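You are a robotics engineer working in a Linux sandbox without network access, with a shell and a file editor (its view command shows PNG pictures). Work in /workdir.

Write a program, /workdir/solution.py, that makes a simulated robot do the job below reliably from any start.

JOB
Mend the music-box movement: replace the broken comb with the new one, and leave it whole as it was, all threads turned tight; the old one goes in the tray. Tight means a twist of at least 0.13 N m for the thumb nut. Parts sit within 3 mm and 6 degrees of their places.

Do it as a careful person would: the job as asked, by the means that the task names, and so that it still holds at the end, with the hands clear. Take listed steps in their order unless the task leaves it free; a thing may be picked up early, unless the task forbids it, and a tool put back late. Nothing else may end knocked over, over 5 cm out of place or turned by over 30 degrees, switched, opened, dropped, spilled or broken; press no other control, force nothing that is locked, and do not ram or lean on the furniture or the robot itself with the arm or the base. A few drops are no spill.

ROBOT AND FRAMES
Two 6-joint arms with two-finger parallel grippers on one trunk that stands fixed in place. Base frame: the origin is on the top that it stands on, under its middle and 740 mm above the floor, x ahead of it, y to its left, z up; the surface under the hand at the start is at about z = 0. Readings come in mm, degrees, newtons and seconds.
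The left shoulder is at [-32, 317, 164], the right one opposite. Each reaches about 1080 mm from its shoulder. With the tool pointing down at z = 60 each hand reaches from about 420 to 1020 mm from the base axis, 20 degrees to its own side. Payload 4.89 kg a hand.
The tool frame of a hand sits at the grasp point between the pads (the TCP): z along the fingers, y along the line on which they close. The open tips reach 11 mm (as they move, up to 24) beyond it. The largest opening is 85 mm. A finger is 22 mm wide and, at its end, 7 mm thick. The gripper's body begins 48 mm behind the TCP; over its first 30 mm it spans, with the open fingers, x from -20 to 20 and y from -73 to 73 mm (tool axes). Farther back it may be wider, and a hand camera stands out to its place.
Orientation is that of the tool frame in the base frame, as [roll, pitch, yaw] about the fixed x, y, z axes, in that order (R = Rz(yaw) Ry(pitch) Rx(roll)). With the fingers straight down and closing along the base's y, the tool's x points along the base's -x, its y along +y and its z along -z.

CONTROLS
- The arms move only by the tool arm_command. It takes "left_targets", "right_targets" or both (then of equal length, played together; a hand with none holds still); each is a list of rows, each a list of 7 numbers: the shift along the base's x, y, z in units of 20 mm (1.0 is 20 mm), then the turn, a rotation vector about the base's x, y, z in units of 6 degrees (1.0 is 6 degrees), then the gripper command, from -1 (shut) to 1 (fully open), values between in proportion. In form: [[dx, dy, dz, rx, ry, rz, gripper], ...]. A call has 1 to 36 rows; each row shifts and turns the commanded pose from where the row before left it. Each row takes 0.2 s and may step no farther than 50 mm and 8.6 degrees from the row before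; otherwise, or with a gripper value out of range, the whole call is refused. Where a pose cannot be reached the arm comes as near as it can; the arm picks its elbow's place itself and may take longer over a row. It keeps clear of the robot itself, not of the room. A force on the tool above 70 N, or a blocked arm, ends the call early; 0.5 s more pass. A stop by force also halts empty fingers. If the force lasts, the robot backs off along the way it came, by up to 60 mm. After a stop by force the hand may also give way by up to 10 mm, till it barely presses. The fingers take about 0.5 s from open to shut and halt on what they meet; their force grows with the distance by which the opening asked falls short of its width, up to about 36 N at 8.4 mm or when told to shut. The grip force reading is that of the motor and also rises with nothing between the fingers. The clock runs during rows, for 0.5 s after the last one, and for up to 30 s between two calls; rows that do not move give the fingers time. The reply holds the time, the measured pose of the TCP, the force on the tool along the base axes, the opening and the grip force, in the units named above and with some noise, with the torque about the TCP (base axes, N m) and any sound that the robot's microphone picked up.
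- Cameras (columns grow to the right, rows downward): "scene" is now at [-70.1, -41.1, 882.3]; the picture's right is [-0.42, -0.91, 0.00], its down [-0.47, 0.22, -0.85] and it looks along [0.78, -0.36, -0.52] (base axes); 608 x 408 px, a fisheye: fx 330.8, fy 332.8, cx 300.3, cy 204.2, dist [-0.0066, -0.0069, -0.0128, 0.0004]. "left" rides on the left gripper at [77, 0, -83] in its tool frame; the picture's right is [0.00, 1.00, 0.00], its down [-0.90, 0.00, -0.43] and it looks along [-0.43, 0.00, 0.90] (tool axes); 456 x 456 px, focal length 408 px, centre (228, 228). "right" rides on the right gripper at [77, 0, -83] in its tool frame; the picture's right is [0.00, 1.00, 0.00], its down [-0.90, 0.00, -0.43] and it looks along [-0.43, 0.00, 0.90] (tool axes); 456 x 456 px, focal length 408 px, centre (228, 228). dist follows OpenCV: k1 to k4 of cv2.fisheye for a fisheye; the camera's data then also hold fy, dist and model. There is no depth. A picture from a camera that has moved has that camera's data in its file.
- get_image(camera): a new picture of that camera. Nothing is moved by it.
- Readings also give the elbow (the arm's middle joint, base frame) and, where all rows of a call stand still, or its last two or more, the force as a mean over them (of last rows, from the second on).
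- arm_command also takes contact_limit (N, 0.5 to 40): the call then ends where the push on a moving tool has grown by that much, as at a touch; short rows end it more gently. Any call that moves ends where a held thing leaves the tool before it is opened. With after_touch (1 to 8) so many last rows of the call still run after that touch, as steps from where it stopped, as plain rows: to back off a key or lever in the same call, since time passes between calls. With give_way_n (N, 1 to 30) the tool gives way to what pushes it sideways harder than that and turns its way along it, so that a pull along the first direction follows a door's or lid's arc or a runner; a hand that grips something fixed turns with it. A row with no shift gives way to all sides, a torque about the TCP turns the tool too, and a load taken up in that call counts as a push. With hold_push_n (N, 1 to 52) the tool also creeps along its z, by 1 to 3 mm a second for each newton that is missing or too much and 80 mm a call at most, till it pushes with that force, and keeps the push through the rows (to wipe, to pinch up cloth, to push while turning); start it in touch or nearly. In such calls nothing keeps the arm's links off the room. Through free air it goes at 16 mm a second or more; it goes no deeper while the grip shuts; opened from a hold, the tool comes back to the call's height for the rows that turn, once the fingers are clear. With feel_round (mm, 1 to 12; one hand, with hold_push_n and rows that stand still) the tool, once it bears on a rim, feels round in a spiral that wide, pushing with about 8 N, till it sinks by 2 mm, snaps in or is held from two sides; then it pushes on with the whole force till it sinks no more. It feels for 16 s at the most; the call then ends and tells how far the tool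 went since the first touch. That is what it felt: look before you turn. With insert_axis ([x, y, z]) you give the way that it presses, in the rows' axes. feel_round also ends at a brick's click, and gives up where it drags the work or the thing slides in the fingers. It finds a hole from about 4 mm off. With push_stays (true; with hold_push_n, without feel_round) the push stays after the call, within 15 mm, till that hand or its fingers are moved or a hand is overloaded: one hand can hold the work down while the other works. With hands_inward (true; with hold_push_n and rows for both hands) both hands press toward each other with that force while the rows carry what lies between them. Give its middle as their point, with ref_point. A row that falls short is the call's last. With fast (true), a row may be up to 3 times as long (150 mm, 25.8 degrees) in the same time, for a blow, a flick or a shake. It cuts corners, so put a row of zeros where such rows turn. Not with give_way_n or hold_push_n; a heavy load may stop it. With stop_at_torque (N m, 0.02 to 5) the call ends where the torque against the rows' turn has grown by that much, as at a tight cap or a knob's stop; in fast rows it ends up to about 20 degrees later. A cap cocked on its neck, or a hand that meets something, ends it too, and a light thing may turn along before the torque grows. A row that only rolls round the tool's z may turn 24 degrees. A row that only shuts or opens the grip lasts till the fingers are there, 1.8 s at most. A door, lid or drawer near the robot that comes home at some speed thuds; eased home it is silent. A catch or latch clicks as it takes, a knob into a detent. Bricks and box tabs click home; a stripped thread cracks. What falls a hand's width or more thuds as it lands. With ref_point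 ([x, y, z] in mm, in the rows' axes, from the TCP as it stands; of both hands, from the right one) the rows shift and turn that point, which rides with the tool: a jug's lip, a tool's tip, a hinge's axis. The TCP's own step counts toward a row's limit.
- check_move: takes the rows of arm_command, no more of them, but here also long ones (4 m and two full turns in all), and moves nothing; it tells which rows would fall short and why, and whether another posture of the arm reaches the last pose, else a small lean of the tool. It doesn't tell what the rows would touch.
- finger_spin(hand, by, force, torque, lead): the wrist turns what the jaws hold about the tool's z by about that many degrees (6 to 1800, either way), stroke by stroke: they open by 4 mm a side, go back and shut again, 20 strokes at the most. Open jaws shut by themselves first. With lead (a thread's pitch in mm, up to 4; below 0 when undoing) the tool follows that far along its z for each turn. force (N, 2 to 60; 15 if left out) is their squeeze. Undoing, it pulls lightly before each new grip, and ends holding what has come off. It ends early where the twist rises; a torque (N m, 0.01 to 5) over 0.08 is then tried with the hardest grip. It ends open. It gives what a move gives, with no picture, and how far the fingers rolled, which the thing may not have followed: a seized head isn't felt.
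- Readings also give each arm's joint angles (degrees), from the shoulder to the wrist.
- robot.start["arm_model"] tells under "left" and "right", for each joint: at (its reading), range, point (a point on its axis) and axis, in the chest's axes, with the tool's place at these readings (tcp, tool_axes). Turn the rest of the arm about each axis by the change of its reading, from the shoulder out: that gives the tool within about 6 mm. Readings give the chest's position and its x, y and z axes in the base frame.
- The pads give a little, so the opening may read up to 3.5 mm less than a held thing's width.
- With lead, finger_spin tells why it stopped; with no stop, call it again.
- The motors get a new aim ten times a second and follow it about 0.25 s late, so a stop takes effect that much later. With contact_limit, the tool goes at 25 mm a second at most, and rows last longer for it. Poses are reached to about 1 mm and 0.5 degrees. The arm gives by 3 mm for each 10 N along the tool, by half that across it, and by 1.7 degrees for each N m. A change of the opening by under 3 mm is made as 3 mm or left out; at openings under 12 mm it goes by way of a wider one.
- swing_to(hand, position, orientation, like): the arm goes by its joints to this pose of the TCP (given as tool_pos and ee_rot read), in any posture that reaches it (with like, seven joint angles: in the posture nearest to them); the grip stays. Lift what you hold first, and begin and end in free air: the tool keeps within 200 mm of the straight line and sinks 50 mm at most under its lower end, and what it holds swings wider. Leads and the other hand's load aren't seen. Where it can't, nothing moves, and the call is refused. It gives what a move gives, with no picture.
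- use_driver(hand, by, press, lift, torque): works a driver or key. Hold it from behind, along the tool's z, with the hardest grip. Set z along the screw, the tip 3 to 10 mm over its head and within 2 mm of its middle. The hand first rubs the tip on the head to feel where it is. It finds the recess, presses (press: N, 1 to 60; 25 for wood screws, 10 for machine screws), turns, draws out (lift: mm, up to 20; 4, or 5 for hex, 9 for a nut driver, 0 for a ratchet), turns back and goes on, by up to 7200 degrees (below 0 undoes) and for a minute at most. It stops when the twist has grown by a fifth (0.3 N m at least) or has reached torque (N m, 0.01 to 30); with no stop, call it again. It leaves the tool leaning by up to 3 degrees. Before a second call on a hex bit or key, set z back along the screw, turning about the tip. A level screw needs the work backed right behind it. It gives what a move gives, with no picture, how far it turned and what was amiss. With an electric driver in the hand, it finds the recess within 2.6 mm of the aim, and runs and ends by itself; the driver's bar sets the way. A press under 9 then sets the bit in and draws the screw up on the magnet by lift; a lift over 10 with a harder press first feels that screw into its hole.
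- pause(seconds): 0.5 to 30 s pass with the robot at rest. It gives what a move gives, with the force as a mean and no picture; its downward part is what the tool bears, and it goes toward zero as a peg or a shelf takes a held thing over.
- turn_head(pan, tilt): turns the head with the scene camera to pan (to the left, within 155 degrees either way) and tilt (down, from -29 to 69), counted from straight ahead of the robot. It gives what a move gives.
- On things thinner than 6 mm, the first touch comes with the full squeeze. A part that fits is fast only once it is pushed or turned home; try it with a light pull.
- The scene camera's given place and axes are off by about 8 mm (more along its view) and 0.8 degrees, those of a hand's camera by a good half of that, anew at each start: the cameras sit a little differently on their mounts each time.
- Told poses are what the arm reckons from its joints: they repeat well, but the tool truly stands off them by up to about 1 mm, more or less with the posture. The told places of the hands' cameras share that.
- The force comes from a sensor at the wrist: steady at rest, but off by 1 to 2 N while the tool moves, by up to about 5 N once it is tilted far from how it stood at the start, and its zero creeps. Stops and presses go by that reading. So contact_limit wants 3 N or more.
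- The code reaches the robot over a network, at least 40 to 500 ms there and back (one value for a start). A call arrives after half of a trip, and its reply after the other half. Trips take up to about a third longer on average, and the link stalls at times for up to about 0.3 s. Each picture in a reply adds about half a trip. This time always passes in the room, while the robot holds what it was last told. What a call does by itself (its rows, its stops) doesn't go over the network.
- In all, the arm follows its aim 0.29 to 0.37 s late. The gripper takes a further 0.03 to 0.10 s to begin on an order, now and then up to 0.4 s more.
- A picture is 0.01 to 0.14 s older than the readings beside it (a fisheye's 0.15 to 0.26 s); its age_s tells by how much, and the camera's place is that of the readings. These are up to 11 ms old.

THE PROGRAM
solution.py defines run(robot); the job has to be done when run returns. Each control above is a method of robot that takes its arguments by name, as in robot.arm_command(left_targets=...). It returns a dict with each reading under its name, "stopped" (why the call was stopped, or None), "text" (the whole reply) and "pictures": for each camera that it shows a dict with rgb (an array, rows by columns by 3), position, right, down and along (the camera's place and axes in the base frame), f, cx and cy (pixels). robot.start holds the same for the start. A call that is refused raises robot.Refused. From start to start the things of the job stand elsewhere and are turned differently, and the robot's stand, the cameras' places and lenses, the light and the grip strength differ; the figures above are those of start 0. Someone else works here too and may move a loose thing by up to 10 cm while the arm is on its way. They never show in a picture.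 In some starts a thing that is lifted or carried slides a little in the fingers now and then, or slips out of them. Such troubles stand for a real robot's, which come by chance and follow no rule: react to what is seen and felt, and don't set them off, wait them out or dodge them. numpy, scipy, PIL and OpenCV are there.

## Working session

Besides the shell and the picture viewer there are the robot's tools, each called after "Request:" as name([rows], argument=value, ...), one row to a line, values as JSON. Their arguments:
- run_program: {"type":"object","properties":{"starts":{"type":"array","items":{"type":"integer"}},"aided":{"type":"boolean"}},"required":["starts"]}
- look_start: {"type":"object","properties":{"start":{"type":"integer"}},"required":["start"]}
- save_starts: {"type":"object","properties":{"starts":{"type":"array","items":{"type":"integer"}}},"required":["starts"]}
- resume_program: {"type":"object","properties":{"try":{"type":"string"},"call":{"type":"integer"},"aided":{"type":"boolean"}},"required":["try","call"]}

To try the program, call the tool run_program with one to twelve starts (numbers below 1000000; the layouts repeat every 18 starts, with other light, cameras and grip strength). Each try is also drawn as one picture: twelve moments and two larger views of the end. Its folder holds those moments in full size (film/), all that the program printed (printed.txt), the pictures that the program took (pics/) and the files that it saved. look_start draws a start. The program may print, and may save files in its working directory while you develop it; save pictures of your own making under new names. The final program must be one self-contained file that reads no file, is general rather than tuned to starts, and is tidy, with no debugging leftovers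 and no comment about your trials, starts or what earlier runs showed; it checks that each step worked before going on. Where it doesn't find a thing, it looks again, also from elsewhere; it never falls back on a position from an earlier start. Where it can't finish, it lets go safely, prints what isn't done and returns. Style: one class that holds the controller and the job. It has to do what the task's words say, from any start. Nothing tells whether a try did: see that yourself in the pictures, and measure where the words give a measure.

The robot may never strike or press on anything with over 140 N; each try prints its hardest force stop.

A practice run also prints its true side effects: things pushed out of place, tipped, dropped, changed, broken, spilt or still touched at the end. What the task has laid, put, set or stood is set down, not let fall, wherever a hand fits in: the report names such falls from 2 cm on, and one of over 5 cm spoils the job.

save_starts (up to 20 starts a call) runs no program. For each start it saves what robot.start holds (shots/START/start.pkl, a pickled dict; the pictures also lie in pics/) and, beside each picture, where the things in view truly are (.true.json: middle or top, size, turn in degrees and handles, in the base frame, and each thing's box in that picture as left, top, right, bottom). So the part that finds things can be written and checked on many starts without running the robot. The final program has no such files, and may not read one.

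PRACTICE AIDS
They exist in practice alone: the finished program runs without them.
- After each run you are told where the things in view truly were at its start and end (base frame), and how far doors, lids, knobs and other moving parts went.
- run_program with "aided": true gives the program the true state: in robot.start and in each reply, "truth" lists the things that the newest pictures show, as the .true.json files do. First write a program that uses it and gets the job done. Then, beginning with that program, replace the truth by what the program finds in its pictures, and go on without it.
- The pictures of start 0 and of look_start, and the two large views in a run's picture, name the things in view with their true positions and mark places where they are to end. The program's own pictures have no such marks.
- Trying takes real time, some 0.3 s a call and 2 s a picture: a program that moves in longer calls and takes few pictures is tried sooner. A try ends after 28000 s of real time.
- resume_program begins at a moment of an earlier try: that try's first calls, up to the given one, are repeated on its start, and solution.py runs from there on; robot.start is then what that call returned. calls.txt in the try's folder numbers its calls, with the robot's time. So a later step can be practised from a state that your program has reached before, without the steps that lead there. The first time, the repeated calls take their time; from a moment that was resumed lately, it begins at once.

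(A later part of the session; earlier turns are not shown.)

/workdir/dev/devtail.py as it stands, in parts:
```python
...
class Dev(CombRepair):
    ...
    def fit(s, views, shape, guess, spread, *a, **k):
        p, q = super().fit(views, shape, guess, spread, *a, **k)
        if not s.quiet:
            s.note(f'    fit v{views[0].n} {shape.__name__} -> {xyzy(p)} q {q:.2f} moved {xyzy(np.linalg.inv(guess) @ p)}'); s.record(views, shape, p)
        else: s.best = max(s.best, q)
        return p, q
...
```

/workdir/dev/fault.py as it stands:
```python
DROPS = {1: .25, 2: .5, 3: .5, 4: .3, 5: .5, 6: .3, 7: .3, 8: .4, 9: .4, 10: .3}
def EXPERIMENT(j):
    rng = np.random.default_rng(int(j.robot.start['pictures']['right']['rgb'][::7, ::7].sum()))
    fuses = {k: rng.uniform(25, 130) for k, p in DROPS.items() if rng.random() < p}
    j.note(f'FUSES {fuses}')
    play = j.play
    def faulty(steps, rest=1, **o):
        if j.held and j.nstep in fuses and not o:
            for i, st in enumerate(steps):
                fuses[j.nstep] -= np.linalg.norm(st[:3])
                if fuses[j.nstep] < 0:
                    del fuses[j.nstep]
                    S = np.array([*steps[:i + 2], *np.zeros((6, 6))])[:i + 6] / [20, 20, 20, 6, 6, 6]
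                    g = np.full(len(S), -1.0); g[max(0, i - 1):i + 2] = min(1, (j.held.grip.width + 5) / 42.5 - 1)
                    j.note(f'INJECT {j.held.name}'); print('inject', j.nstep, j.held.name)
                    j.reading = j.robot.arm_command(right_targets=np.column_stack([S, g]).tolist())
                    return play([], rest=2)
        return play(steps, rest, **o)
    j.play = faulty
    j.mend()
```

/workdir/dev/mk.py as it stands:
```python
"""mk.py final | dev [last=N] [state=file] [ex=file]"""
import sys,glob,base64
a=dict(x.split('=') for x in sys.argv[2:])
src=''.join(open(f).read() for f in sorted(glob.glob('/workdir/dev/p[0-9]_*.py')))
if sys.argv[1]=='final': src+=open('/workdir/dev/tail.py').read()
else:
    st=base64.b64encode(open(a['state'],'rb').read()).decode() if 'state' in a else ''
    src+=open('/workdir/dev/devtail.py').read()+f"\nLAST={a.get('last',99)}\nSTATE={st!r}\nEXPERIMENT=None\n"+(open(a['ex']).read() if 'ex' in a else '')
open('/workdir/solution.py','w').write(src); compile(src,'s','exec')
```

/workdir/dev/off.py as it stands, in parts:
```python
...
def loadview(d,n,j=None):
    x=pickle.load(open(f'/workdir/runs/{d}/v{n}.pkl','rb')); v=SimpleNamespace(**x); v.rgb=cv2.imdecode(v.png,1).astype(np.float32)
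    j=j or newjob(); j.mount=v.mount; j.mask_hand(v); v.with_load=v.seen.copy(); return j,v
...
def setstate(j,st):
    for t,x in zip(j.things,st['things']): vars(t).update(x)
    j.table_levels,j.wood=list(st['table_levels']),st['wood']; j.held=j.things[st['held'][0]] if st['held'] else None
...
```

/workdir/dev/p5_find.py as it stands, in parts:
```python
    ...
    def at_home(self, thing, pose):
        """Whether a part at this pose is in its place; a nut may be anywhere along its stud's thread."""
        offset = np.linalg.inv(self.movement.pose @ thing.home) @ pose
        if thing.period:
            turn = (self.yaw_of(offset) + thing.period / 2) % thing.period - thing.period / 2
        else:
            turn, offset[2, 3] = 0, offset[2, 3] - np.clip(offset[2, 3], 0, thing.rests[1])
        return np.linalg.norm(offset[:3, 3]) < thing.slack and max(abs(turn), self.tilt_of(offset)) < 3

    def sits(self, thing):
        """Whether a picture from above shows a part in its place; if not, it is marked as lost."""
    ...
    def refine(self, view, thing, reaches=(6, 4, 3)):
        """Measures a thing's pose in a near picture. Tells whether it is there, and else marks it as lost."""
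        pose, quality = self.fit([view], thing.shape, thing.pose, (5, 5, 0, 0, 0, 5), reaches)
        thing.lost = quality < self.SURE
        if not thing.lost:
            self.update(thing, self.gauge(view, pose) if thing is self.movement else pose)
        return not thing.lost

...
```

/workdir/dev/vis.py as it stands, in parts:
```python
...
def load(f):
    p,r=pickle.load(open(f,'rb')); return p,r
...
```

View /workdir/pics/a.png

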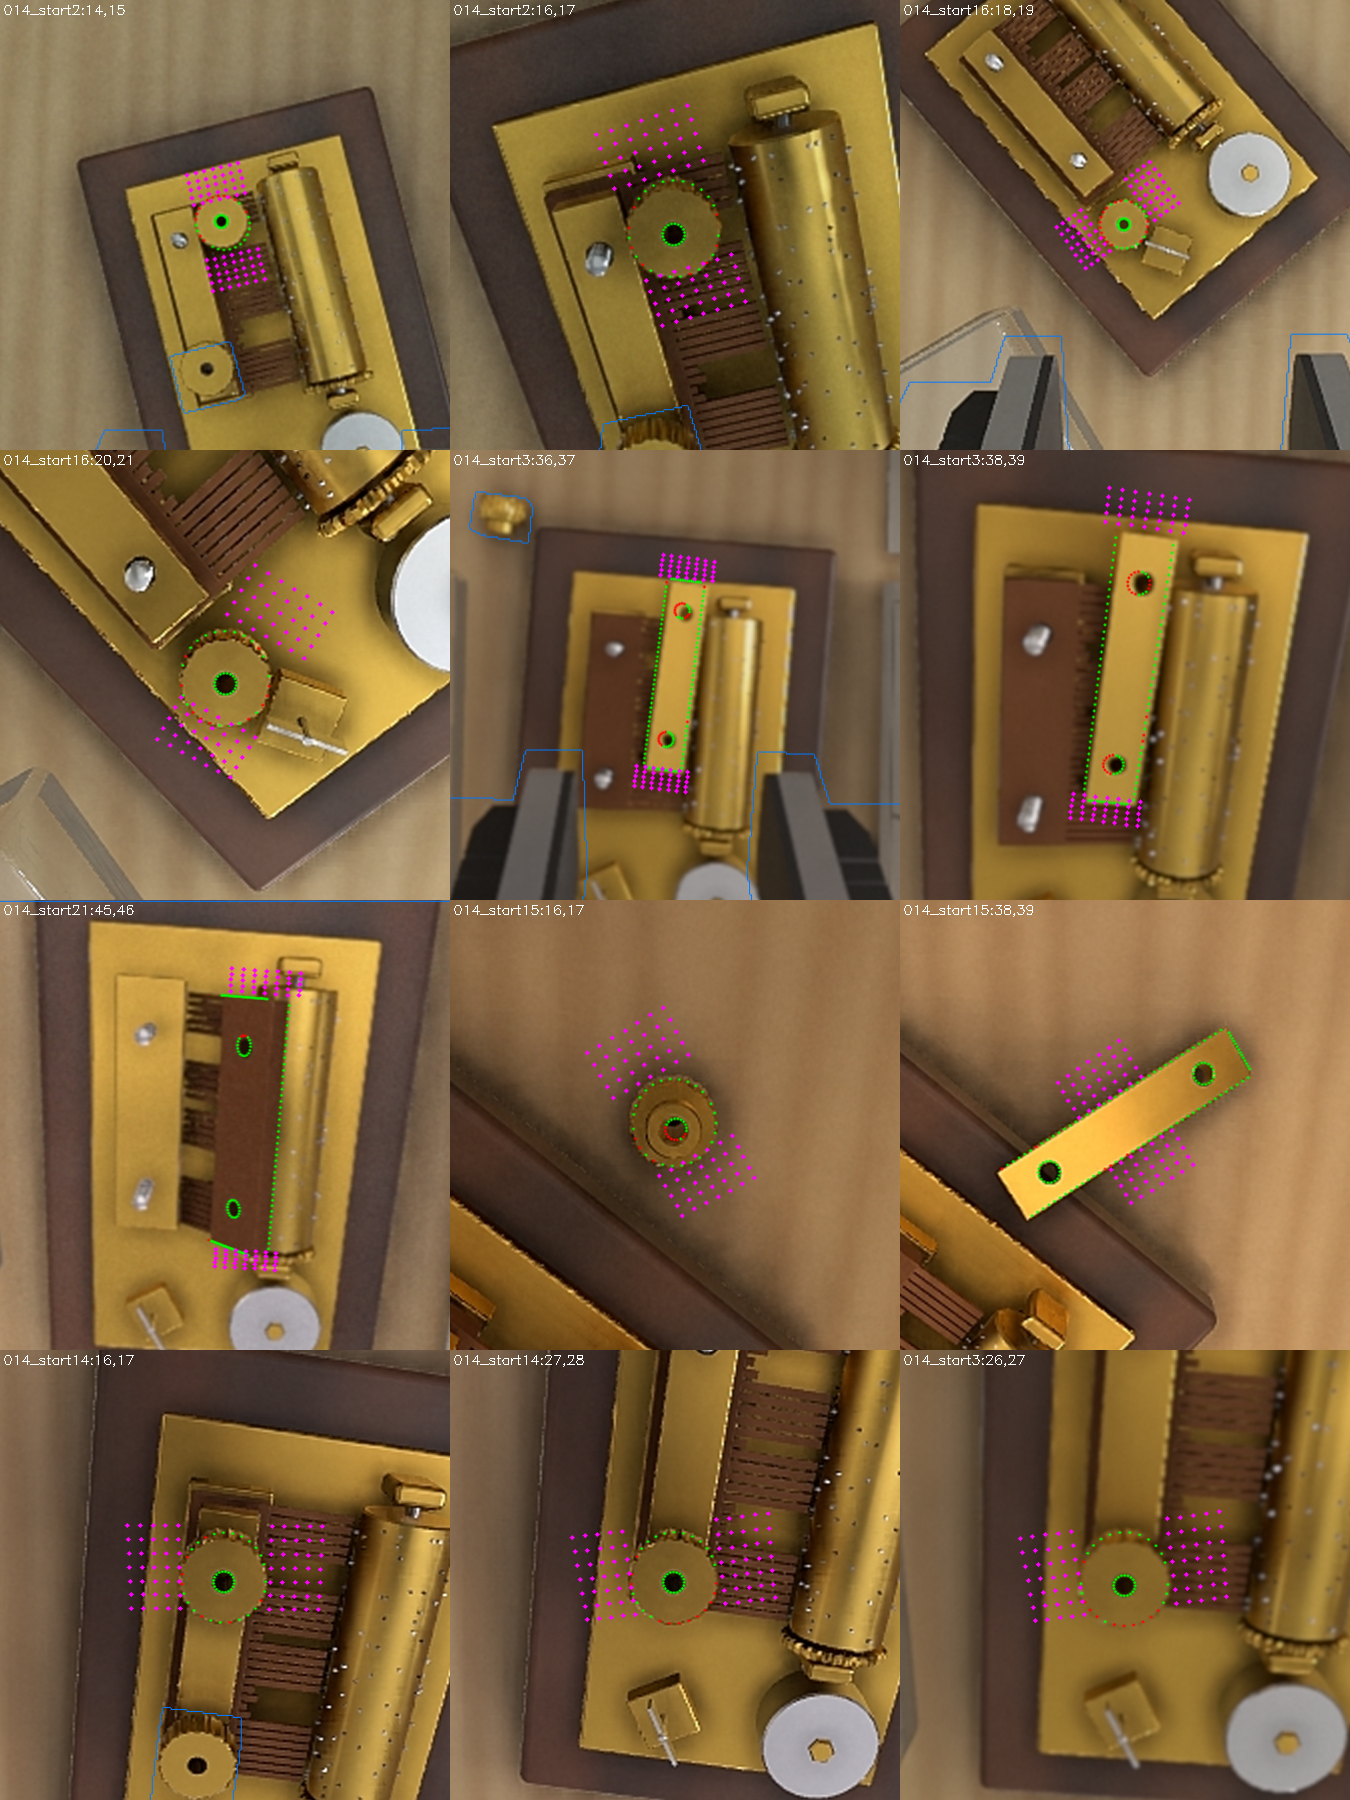

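```bash
cd /workdir/dev && cat > t24.py <<'EOF'
from off import *
# sits() for nuts: the first high view of steps 2,3,4
for d in sorted(glob.glob('../runs/01[34]_start*')):
    d=d[8:]; got={}; out=[]
    for n in range(7,45):
        try: x=pickle.load(open(f'../runs/{d}/v{n}.pkl','rb'))
        except: break
        s=x['state']['step']
        if s in (2,3,4) and s not in got and not x['held'] and 110<x['tool'][2,3]<125: got[s]=n
    for s,n in got.items():
        j,v=loadview(d,n); setstate(j,v.state); j.refine(v,j.movement,(12,7,4,3))
        for i,nut in enumerate(j.nuts):
            P=j.movement.pose@nut.home
            pose,q=j.fit([v],nut.shape,P,(0.5,0.5,5,0,0,0),(9,6,4,3)); said=q>j.SURE and j.at_home(nut,pose); true=nut.seated
            out.append(f"{'!!' if said!=true else ''}{'N' if true else 's'}{q:.2f}/{pose[2,3]-P[2,3]:.1f}")
    print(d,' '.join(out))
EOF
python3 t24.py
```

```text
013_start0 N0.95/-1.0 N0.94/-1.3 s0.40/-8.8 N0.95/-1.3 s0.02/5.0 s0.13/-4.8
013_start1 N0.95/-1.0 N0.95/-0.8 s0.62/-5.4 N0.95/-0.6 s0.27/2.5 s0.12/-4.0
013_start10 N0.95/-0.5 N0.94/-1.1 s0.29/-7.6 N0.95/0.2 s0.02/3.9 s0.12/1.8
013_start11 N0.95/-1.1 N0.95/-0.9 s0.44/-7.9 N0.95/-1.1 s0.02/5.5 s0.12/3.3
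013_start12 N0.95/-1.2 N0.95/-1.2 s0.62/-7.8 N0.95/-1.2 s0.08/4.9 s0.13/-3.5
013_start13 N0.95/-0.8 N0.94/-1.3 s0.59/-9.8 N0.95/-0.9 s0.04/5.8 s0.07/2.1
013_start14 N0.95/-1.0 N0.95/-1.1 s0.31/-8.5 N0.95/-0.8 s0.04/4.0 s0.12/2.1
013_start17 N0.95/-0.4 N0.95/-1.0 s0.38/-16.1 N0.95/0.3 s0.02/4.7 s0.12/2.6
013_start5 N0.95/-0.8 N0.94/-0.8 s0.17/-5.6 N0.95/-0.7 s0.04/2.5 s0.12/-4.1
013_start6 !!N0.95/-2.0 N0.95/-1.4 s0.23/-13.0 !!N0.95/-1.9 s0.04/3.5 s0.12/2.2
013_start7 N0.95/-1.3 N0.94/-1.2 s0.43/-9.8 N0.95/-1.1 s0.04/3.6 s0.12/1.9
013_start9 N0.95/-0.6 N0.95/-0.9 s0.49/-7.7 N0.95/-0.6 s0.13/-0.1 s0.12/-3.2
014_start11 N0.95/-1.1 N0.95/-1.1 s0.48/-7.0 N0.95/-1.1
014_start14 N0.95/-1.0 N0.95/-1.2 s0.29/-11.4 N0.95/-0.9 s0.04/4.1 s0.12/2.5
014_start15 !!N0.95/-2.1 N0.94/-1.3 s0.14/9.5 !!N0.95/-1.6 s0.04/1.5 s0.12/1.8
014_start16 N0.95/-0.7 N0.95/-0.7 s0.46/-6.6 N0.95/-0.5
014_start2 N0.95/-0.4 N0.94/-0.8
014_start20 N0.95/-1.0 N0.94/-1.2 s0.68/-7.9 !!N0.95/-1.6 s0.04/6.0 s0.12/2.7
014_start21 N0.95/-1.5 N0.94/-1.0 s0.27/-9.4 N0.95/-1.3 s0.04/3.4 s0.12/2.2
014_start3 N0.95/-1.0 N0.94/-1.2 s0.19/-9.6 N0.95/-0.7 s0.04/3.4 s0.12/1.4
014_start4 !!N0.95/-1.6 N0.95/-1.3 s0.71/-7.1 N0.95/-1.1
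014_start5 N0.95/-0.8 N0.94/-1.0 s0.27/-6.8 N0.95/-0.6 s0.07/1.3 s0.12/0.8
014_start6 !!N0.95/-2.1 !!N0.95/-1.6 s0.20/-12.3 !!N0.95/-2.0 s0.04/3.4 s0.12/-4.9
014_start8 N0.95/-1.4 N0.95/-1.1 s0.56/-11.3 N0.95/-1.1 s0.08/4.1 s0.19/-2.7
```

```bash
cd /workdir/dev && timeout 560 python3 t14.py
```

```text
012_start0 mount 1.00 d[0. 0.] | movement True n3 good 0.88 bad 0.00 z0 | new comb True n4 good 1.00 bad 0.18 z12 | tray True n2 good 0.66 bad 0.24 z0 32s
012_start1 mount 1.00 d[0. 0.] | movement True n2 good 0.95 bad 0.05 z0 | new comb True n4 good 0.99 bad 0.28 z12 | tray True n2 good 0.67 bad 0.10 z0 33s
012_start2 mount 1.00 d[0. 0.] | movement True n2 good 0.84 bad 0.19 z0 | new comb True n4 good 1.00 bad 0.16 z12 | tray True n2 good 0.99 bad 0.25 z0 34s
012_start3 mount 1.00 d[0.01 0.  ] | movement True n2 good 0.80 bad 0.11 z0 | new comb True n4 good 1.00 bad 0.41 z12 | tray True n1 good 0.70 bad 0.25 z0 35s
012_start4 mount 0.98 d[0. 0.] | movement True n3 good 0.80 bad 0.00 z0 | new comb True n4 good 1.00 bad 0.20 z12 | tray True n2 good 0.99 bad 0.38 z0 31s
012_start5 mount 1.00 d[0. 0.] | movement True n2 good 0.84 bad 0.24 z0 | new comb True n4 good 0.94 bad 0.32 z12 | tray True n0 good 0.00 bad 0.99 z0 34s
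012_start6 mount 1.00 d[0. 0.] | movement True n2 good 0.67 bad 0.17 z0 | new comb True n4 good 0.95 bad 0.22 z12 | tray True n0 good 0.00 bad 0.99 z0 31s
012_start7 mount 0.99 d[0. 0.] | movement True n3 good 0.96 bad 0.00 z0 | new comb True n4 good 1.00 bad 0.35 z12 | tray True n2 good 0.66 bad 0.18 z0 34s
012_start8 mount 1.00 d[0. 0.] | movement True n2 good 0.76 bad 0.11 z0 | new comb True n2 good 0.98 bad 0.35 z12 | tray True n2 good 0.98 bad 0.24 z0 31s
012_start9 mount 0.99 d[0. 0.] | movement True n3 good 0.86 bad 0.00 z0 | new comb True n4 good 0.99 bad 0.13 z12 | tray True n2 good 0.66 bad 0.15 z0 35s
012_start10 mount 1.00 d[0. 0.] | movement True n2 good 0.78 bad 0.21 z0 | new comb True n4 good 1.00 bad 0.17 z12 | tray True n2 good 0.85 bad 0.18 z0 35s
012_start14 mount 1.00 d[0. 0.] | movement True n2 good 0.79 bad 0.25 z0 | new comb True n4 good 1.00 bad 0.44 z12 | tray True n0 good 0.00 bad 0.99 z0 31s
```

```bash
cd /workdir/dev && sed -i 's/np.clip(offset\[2, 3\], 0, thing.rests\[1\])/np.clip(offset[2, 3], -2, thing.rests[1])/' p5_find.py && python3 t24.py | grep -c '!!'; python3 mk.py dev ex=fault.py
```

```text
0
```

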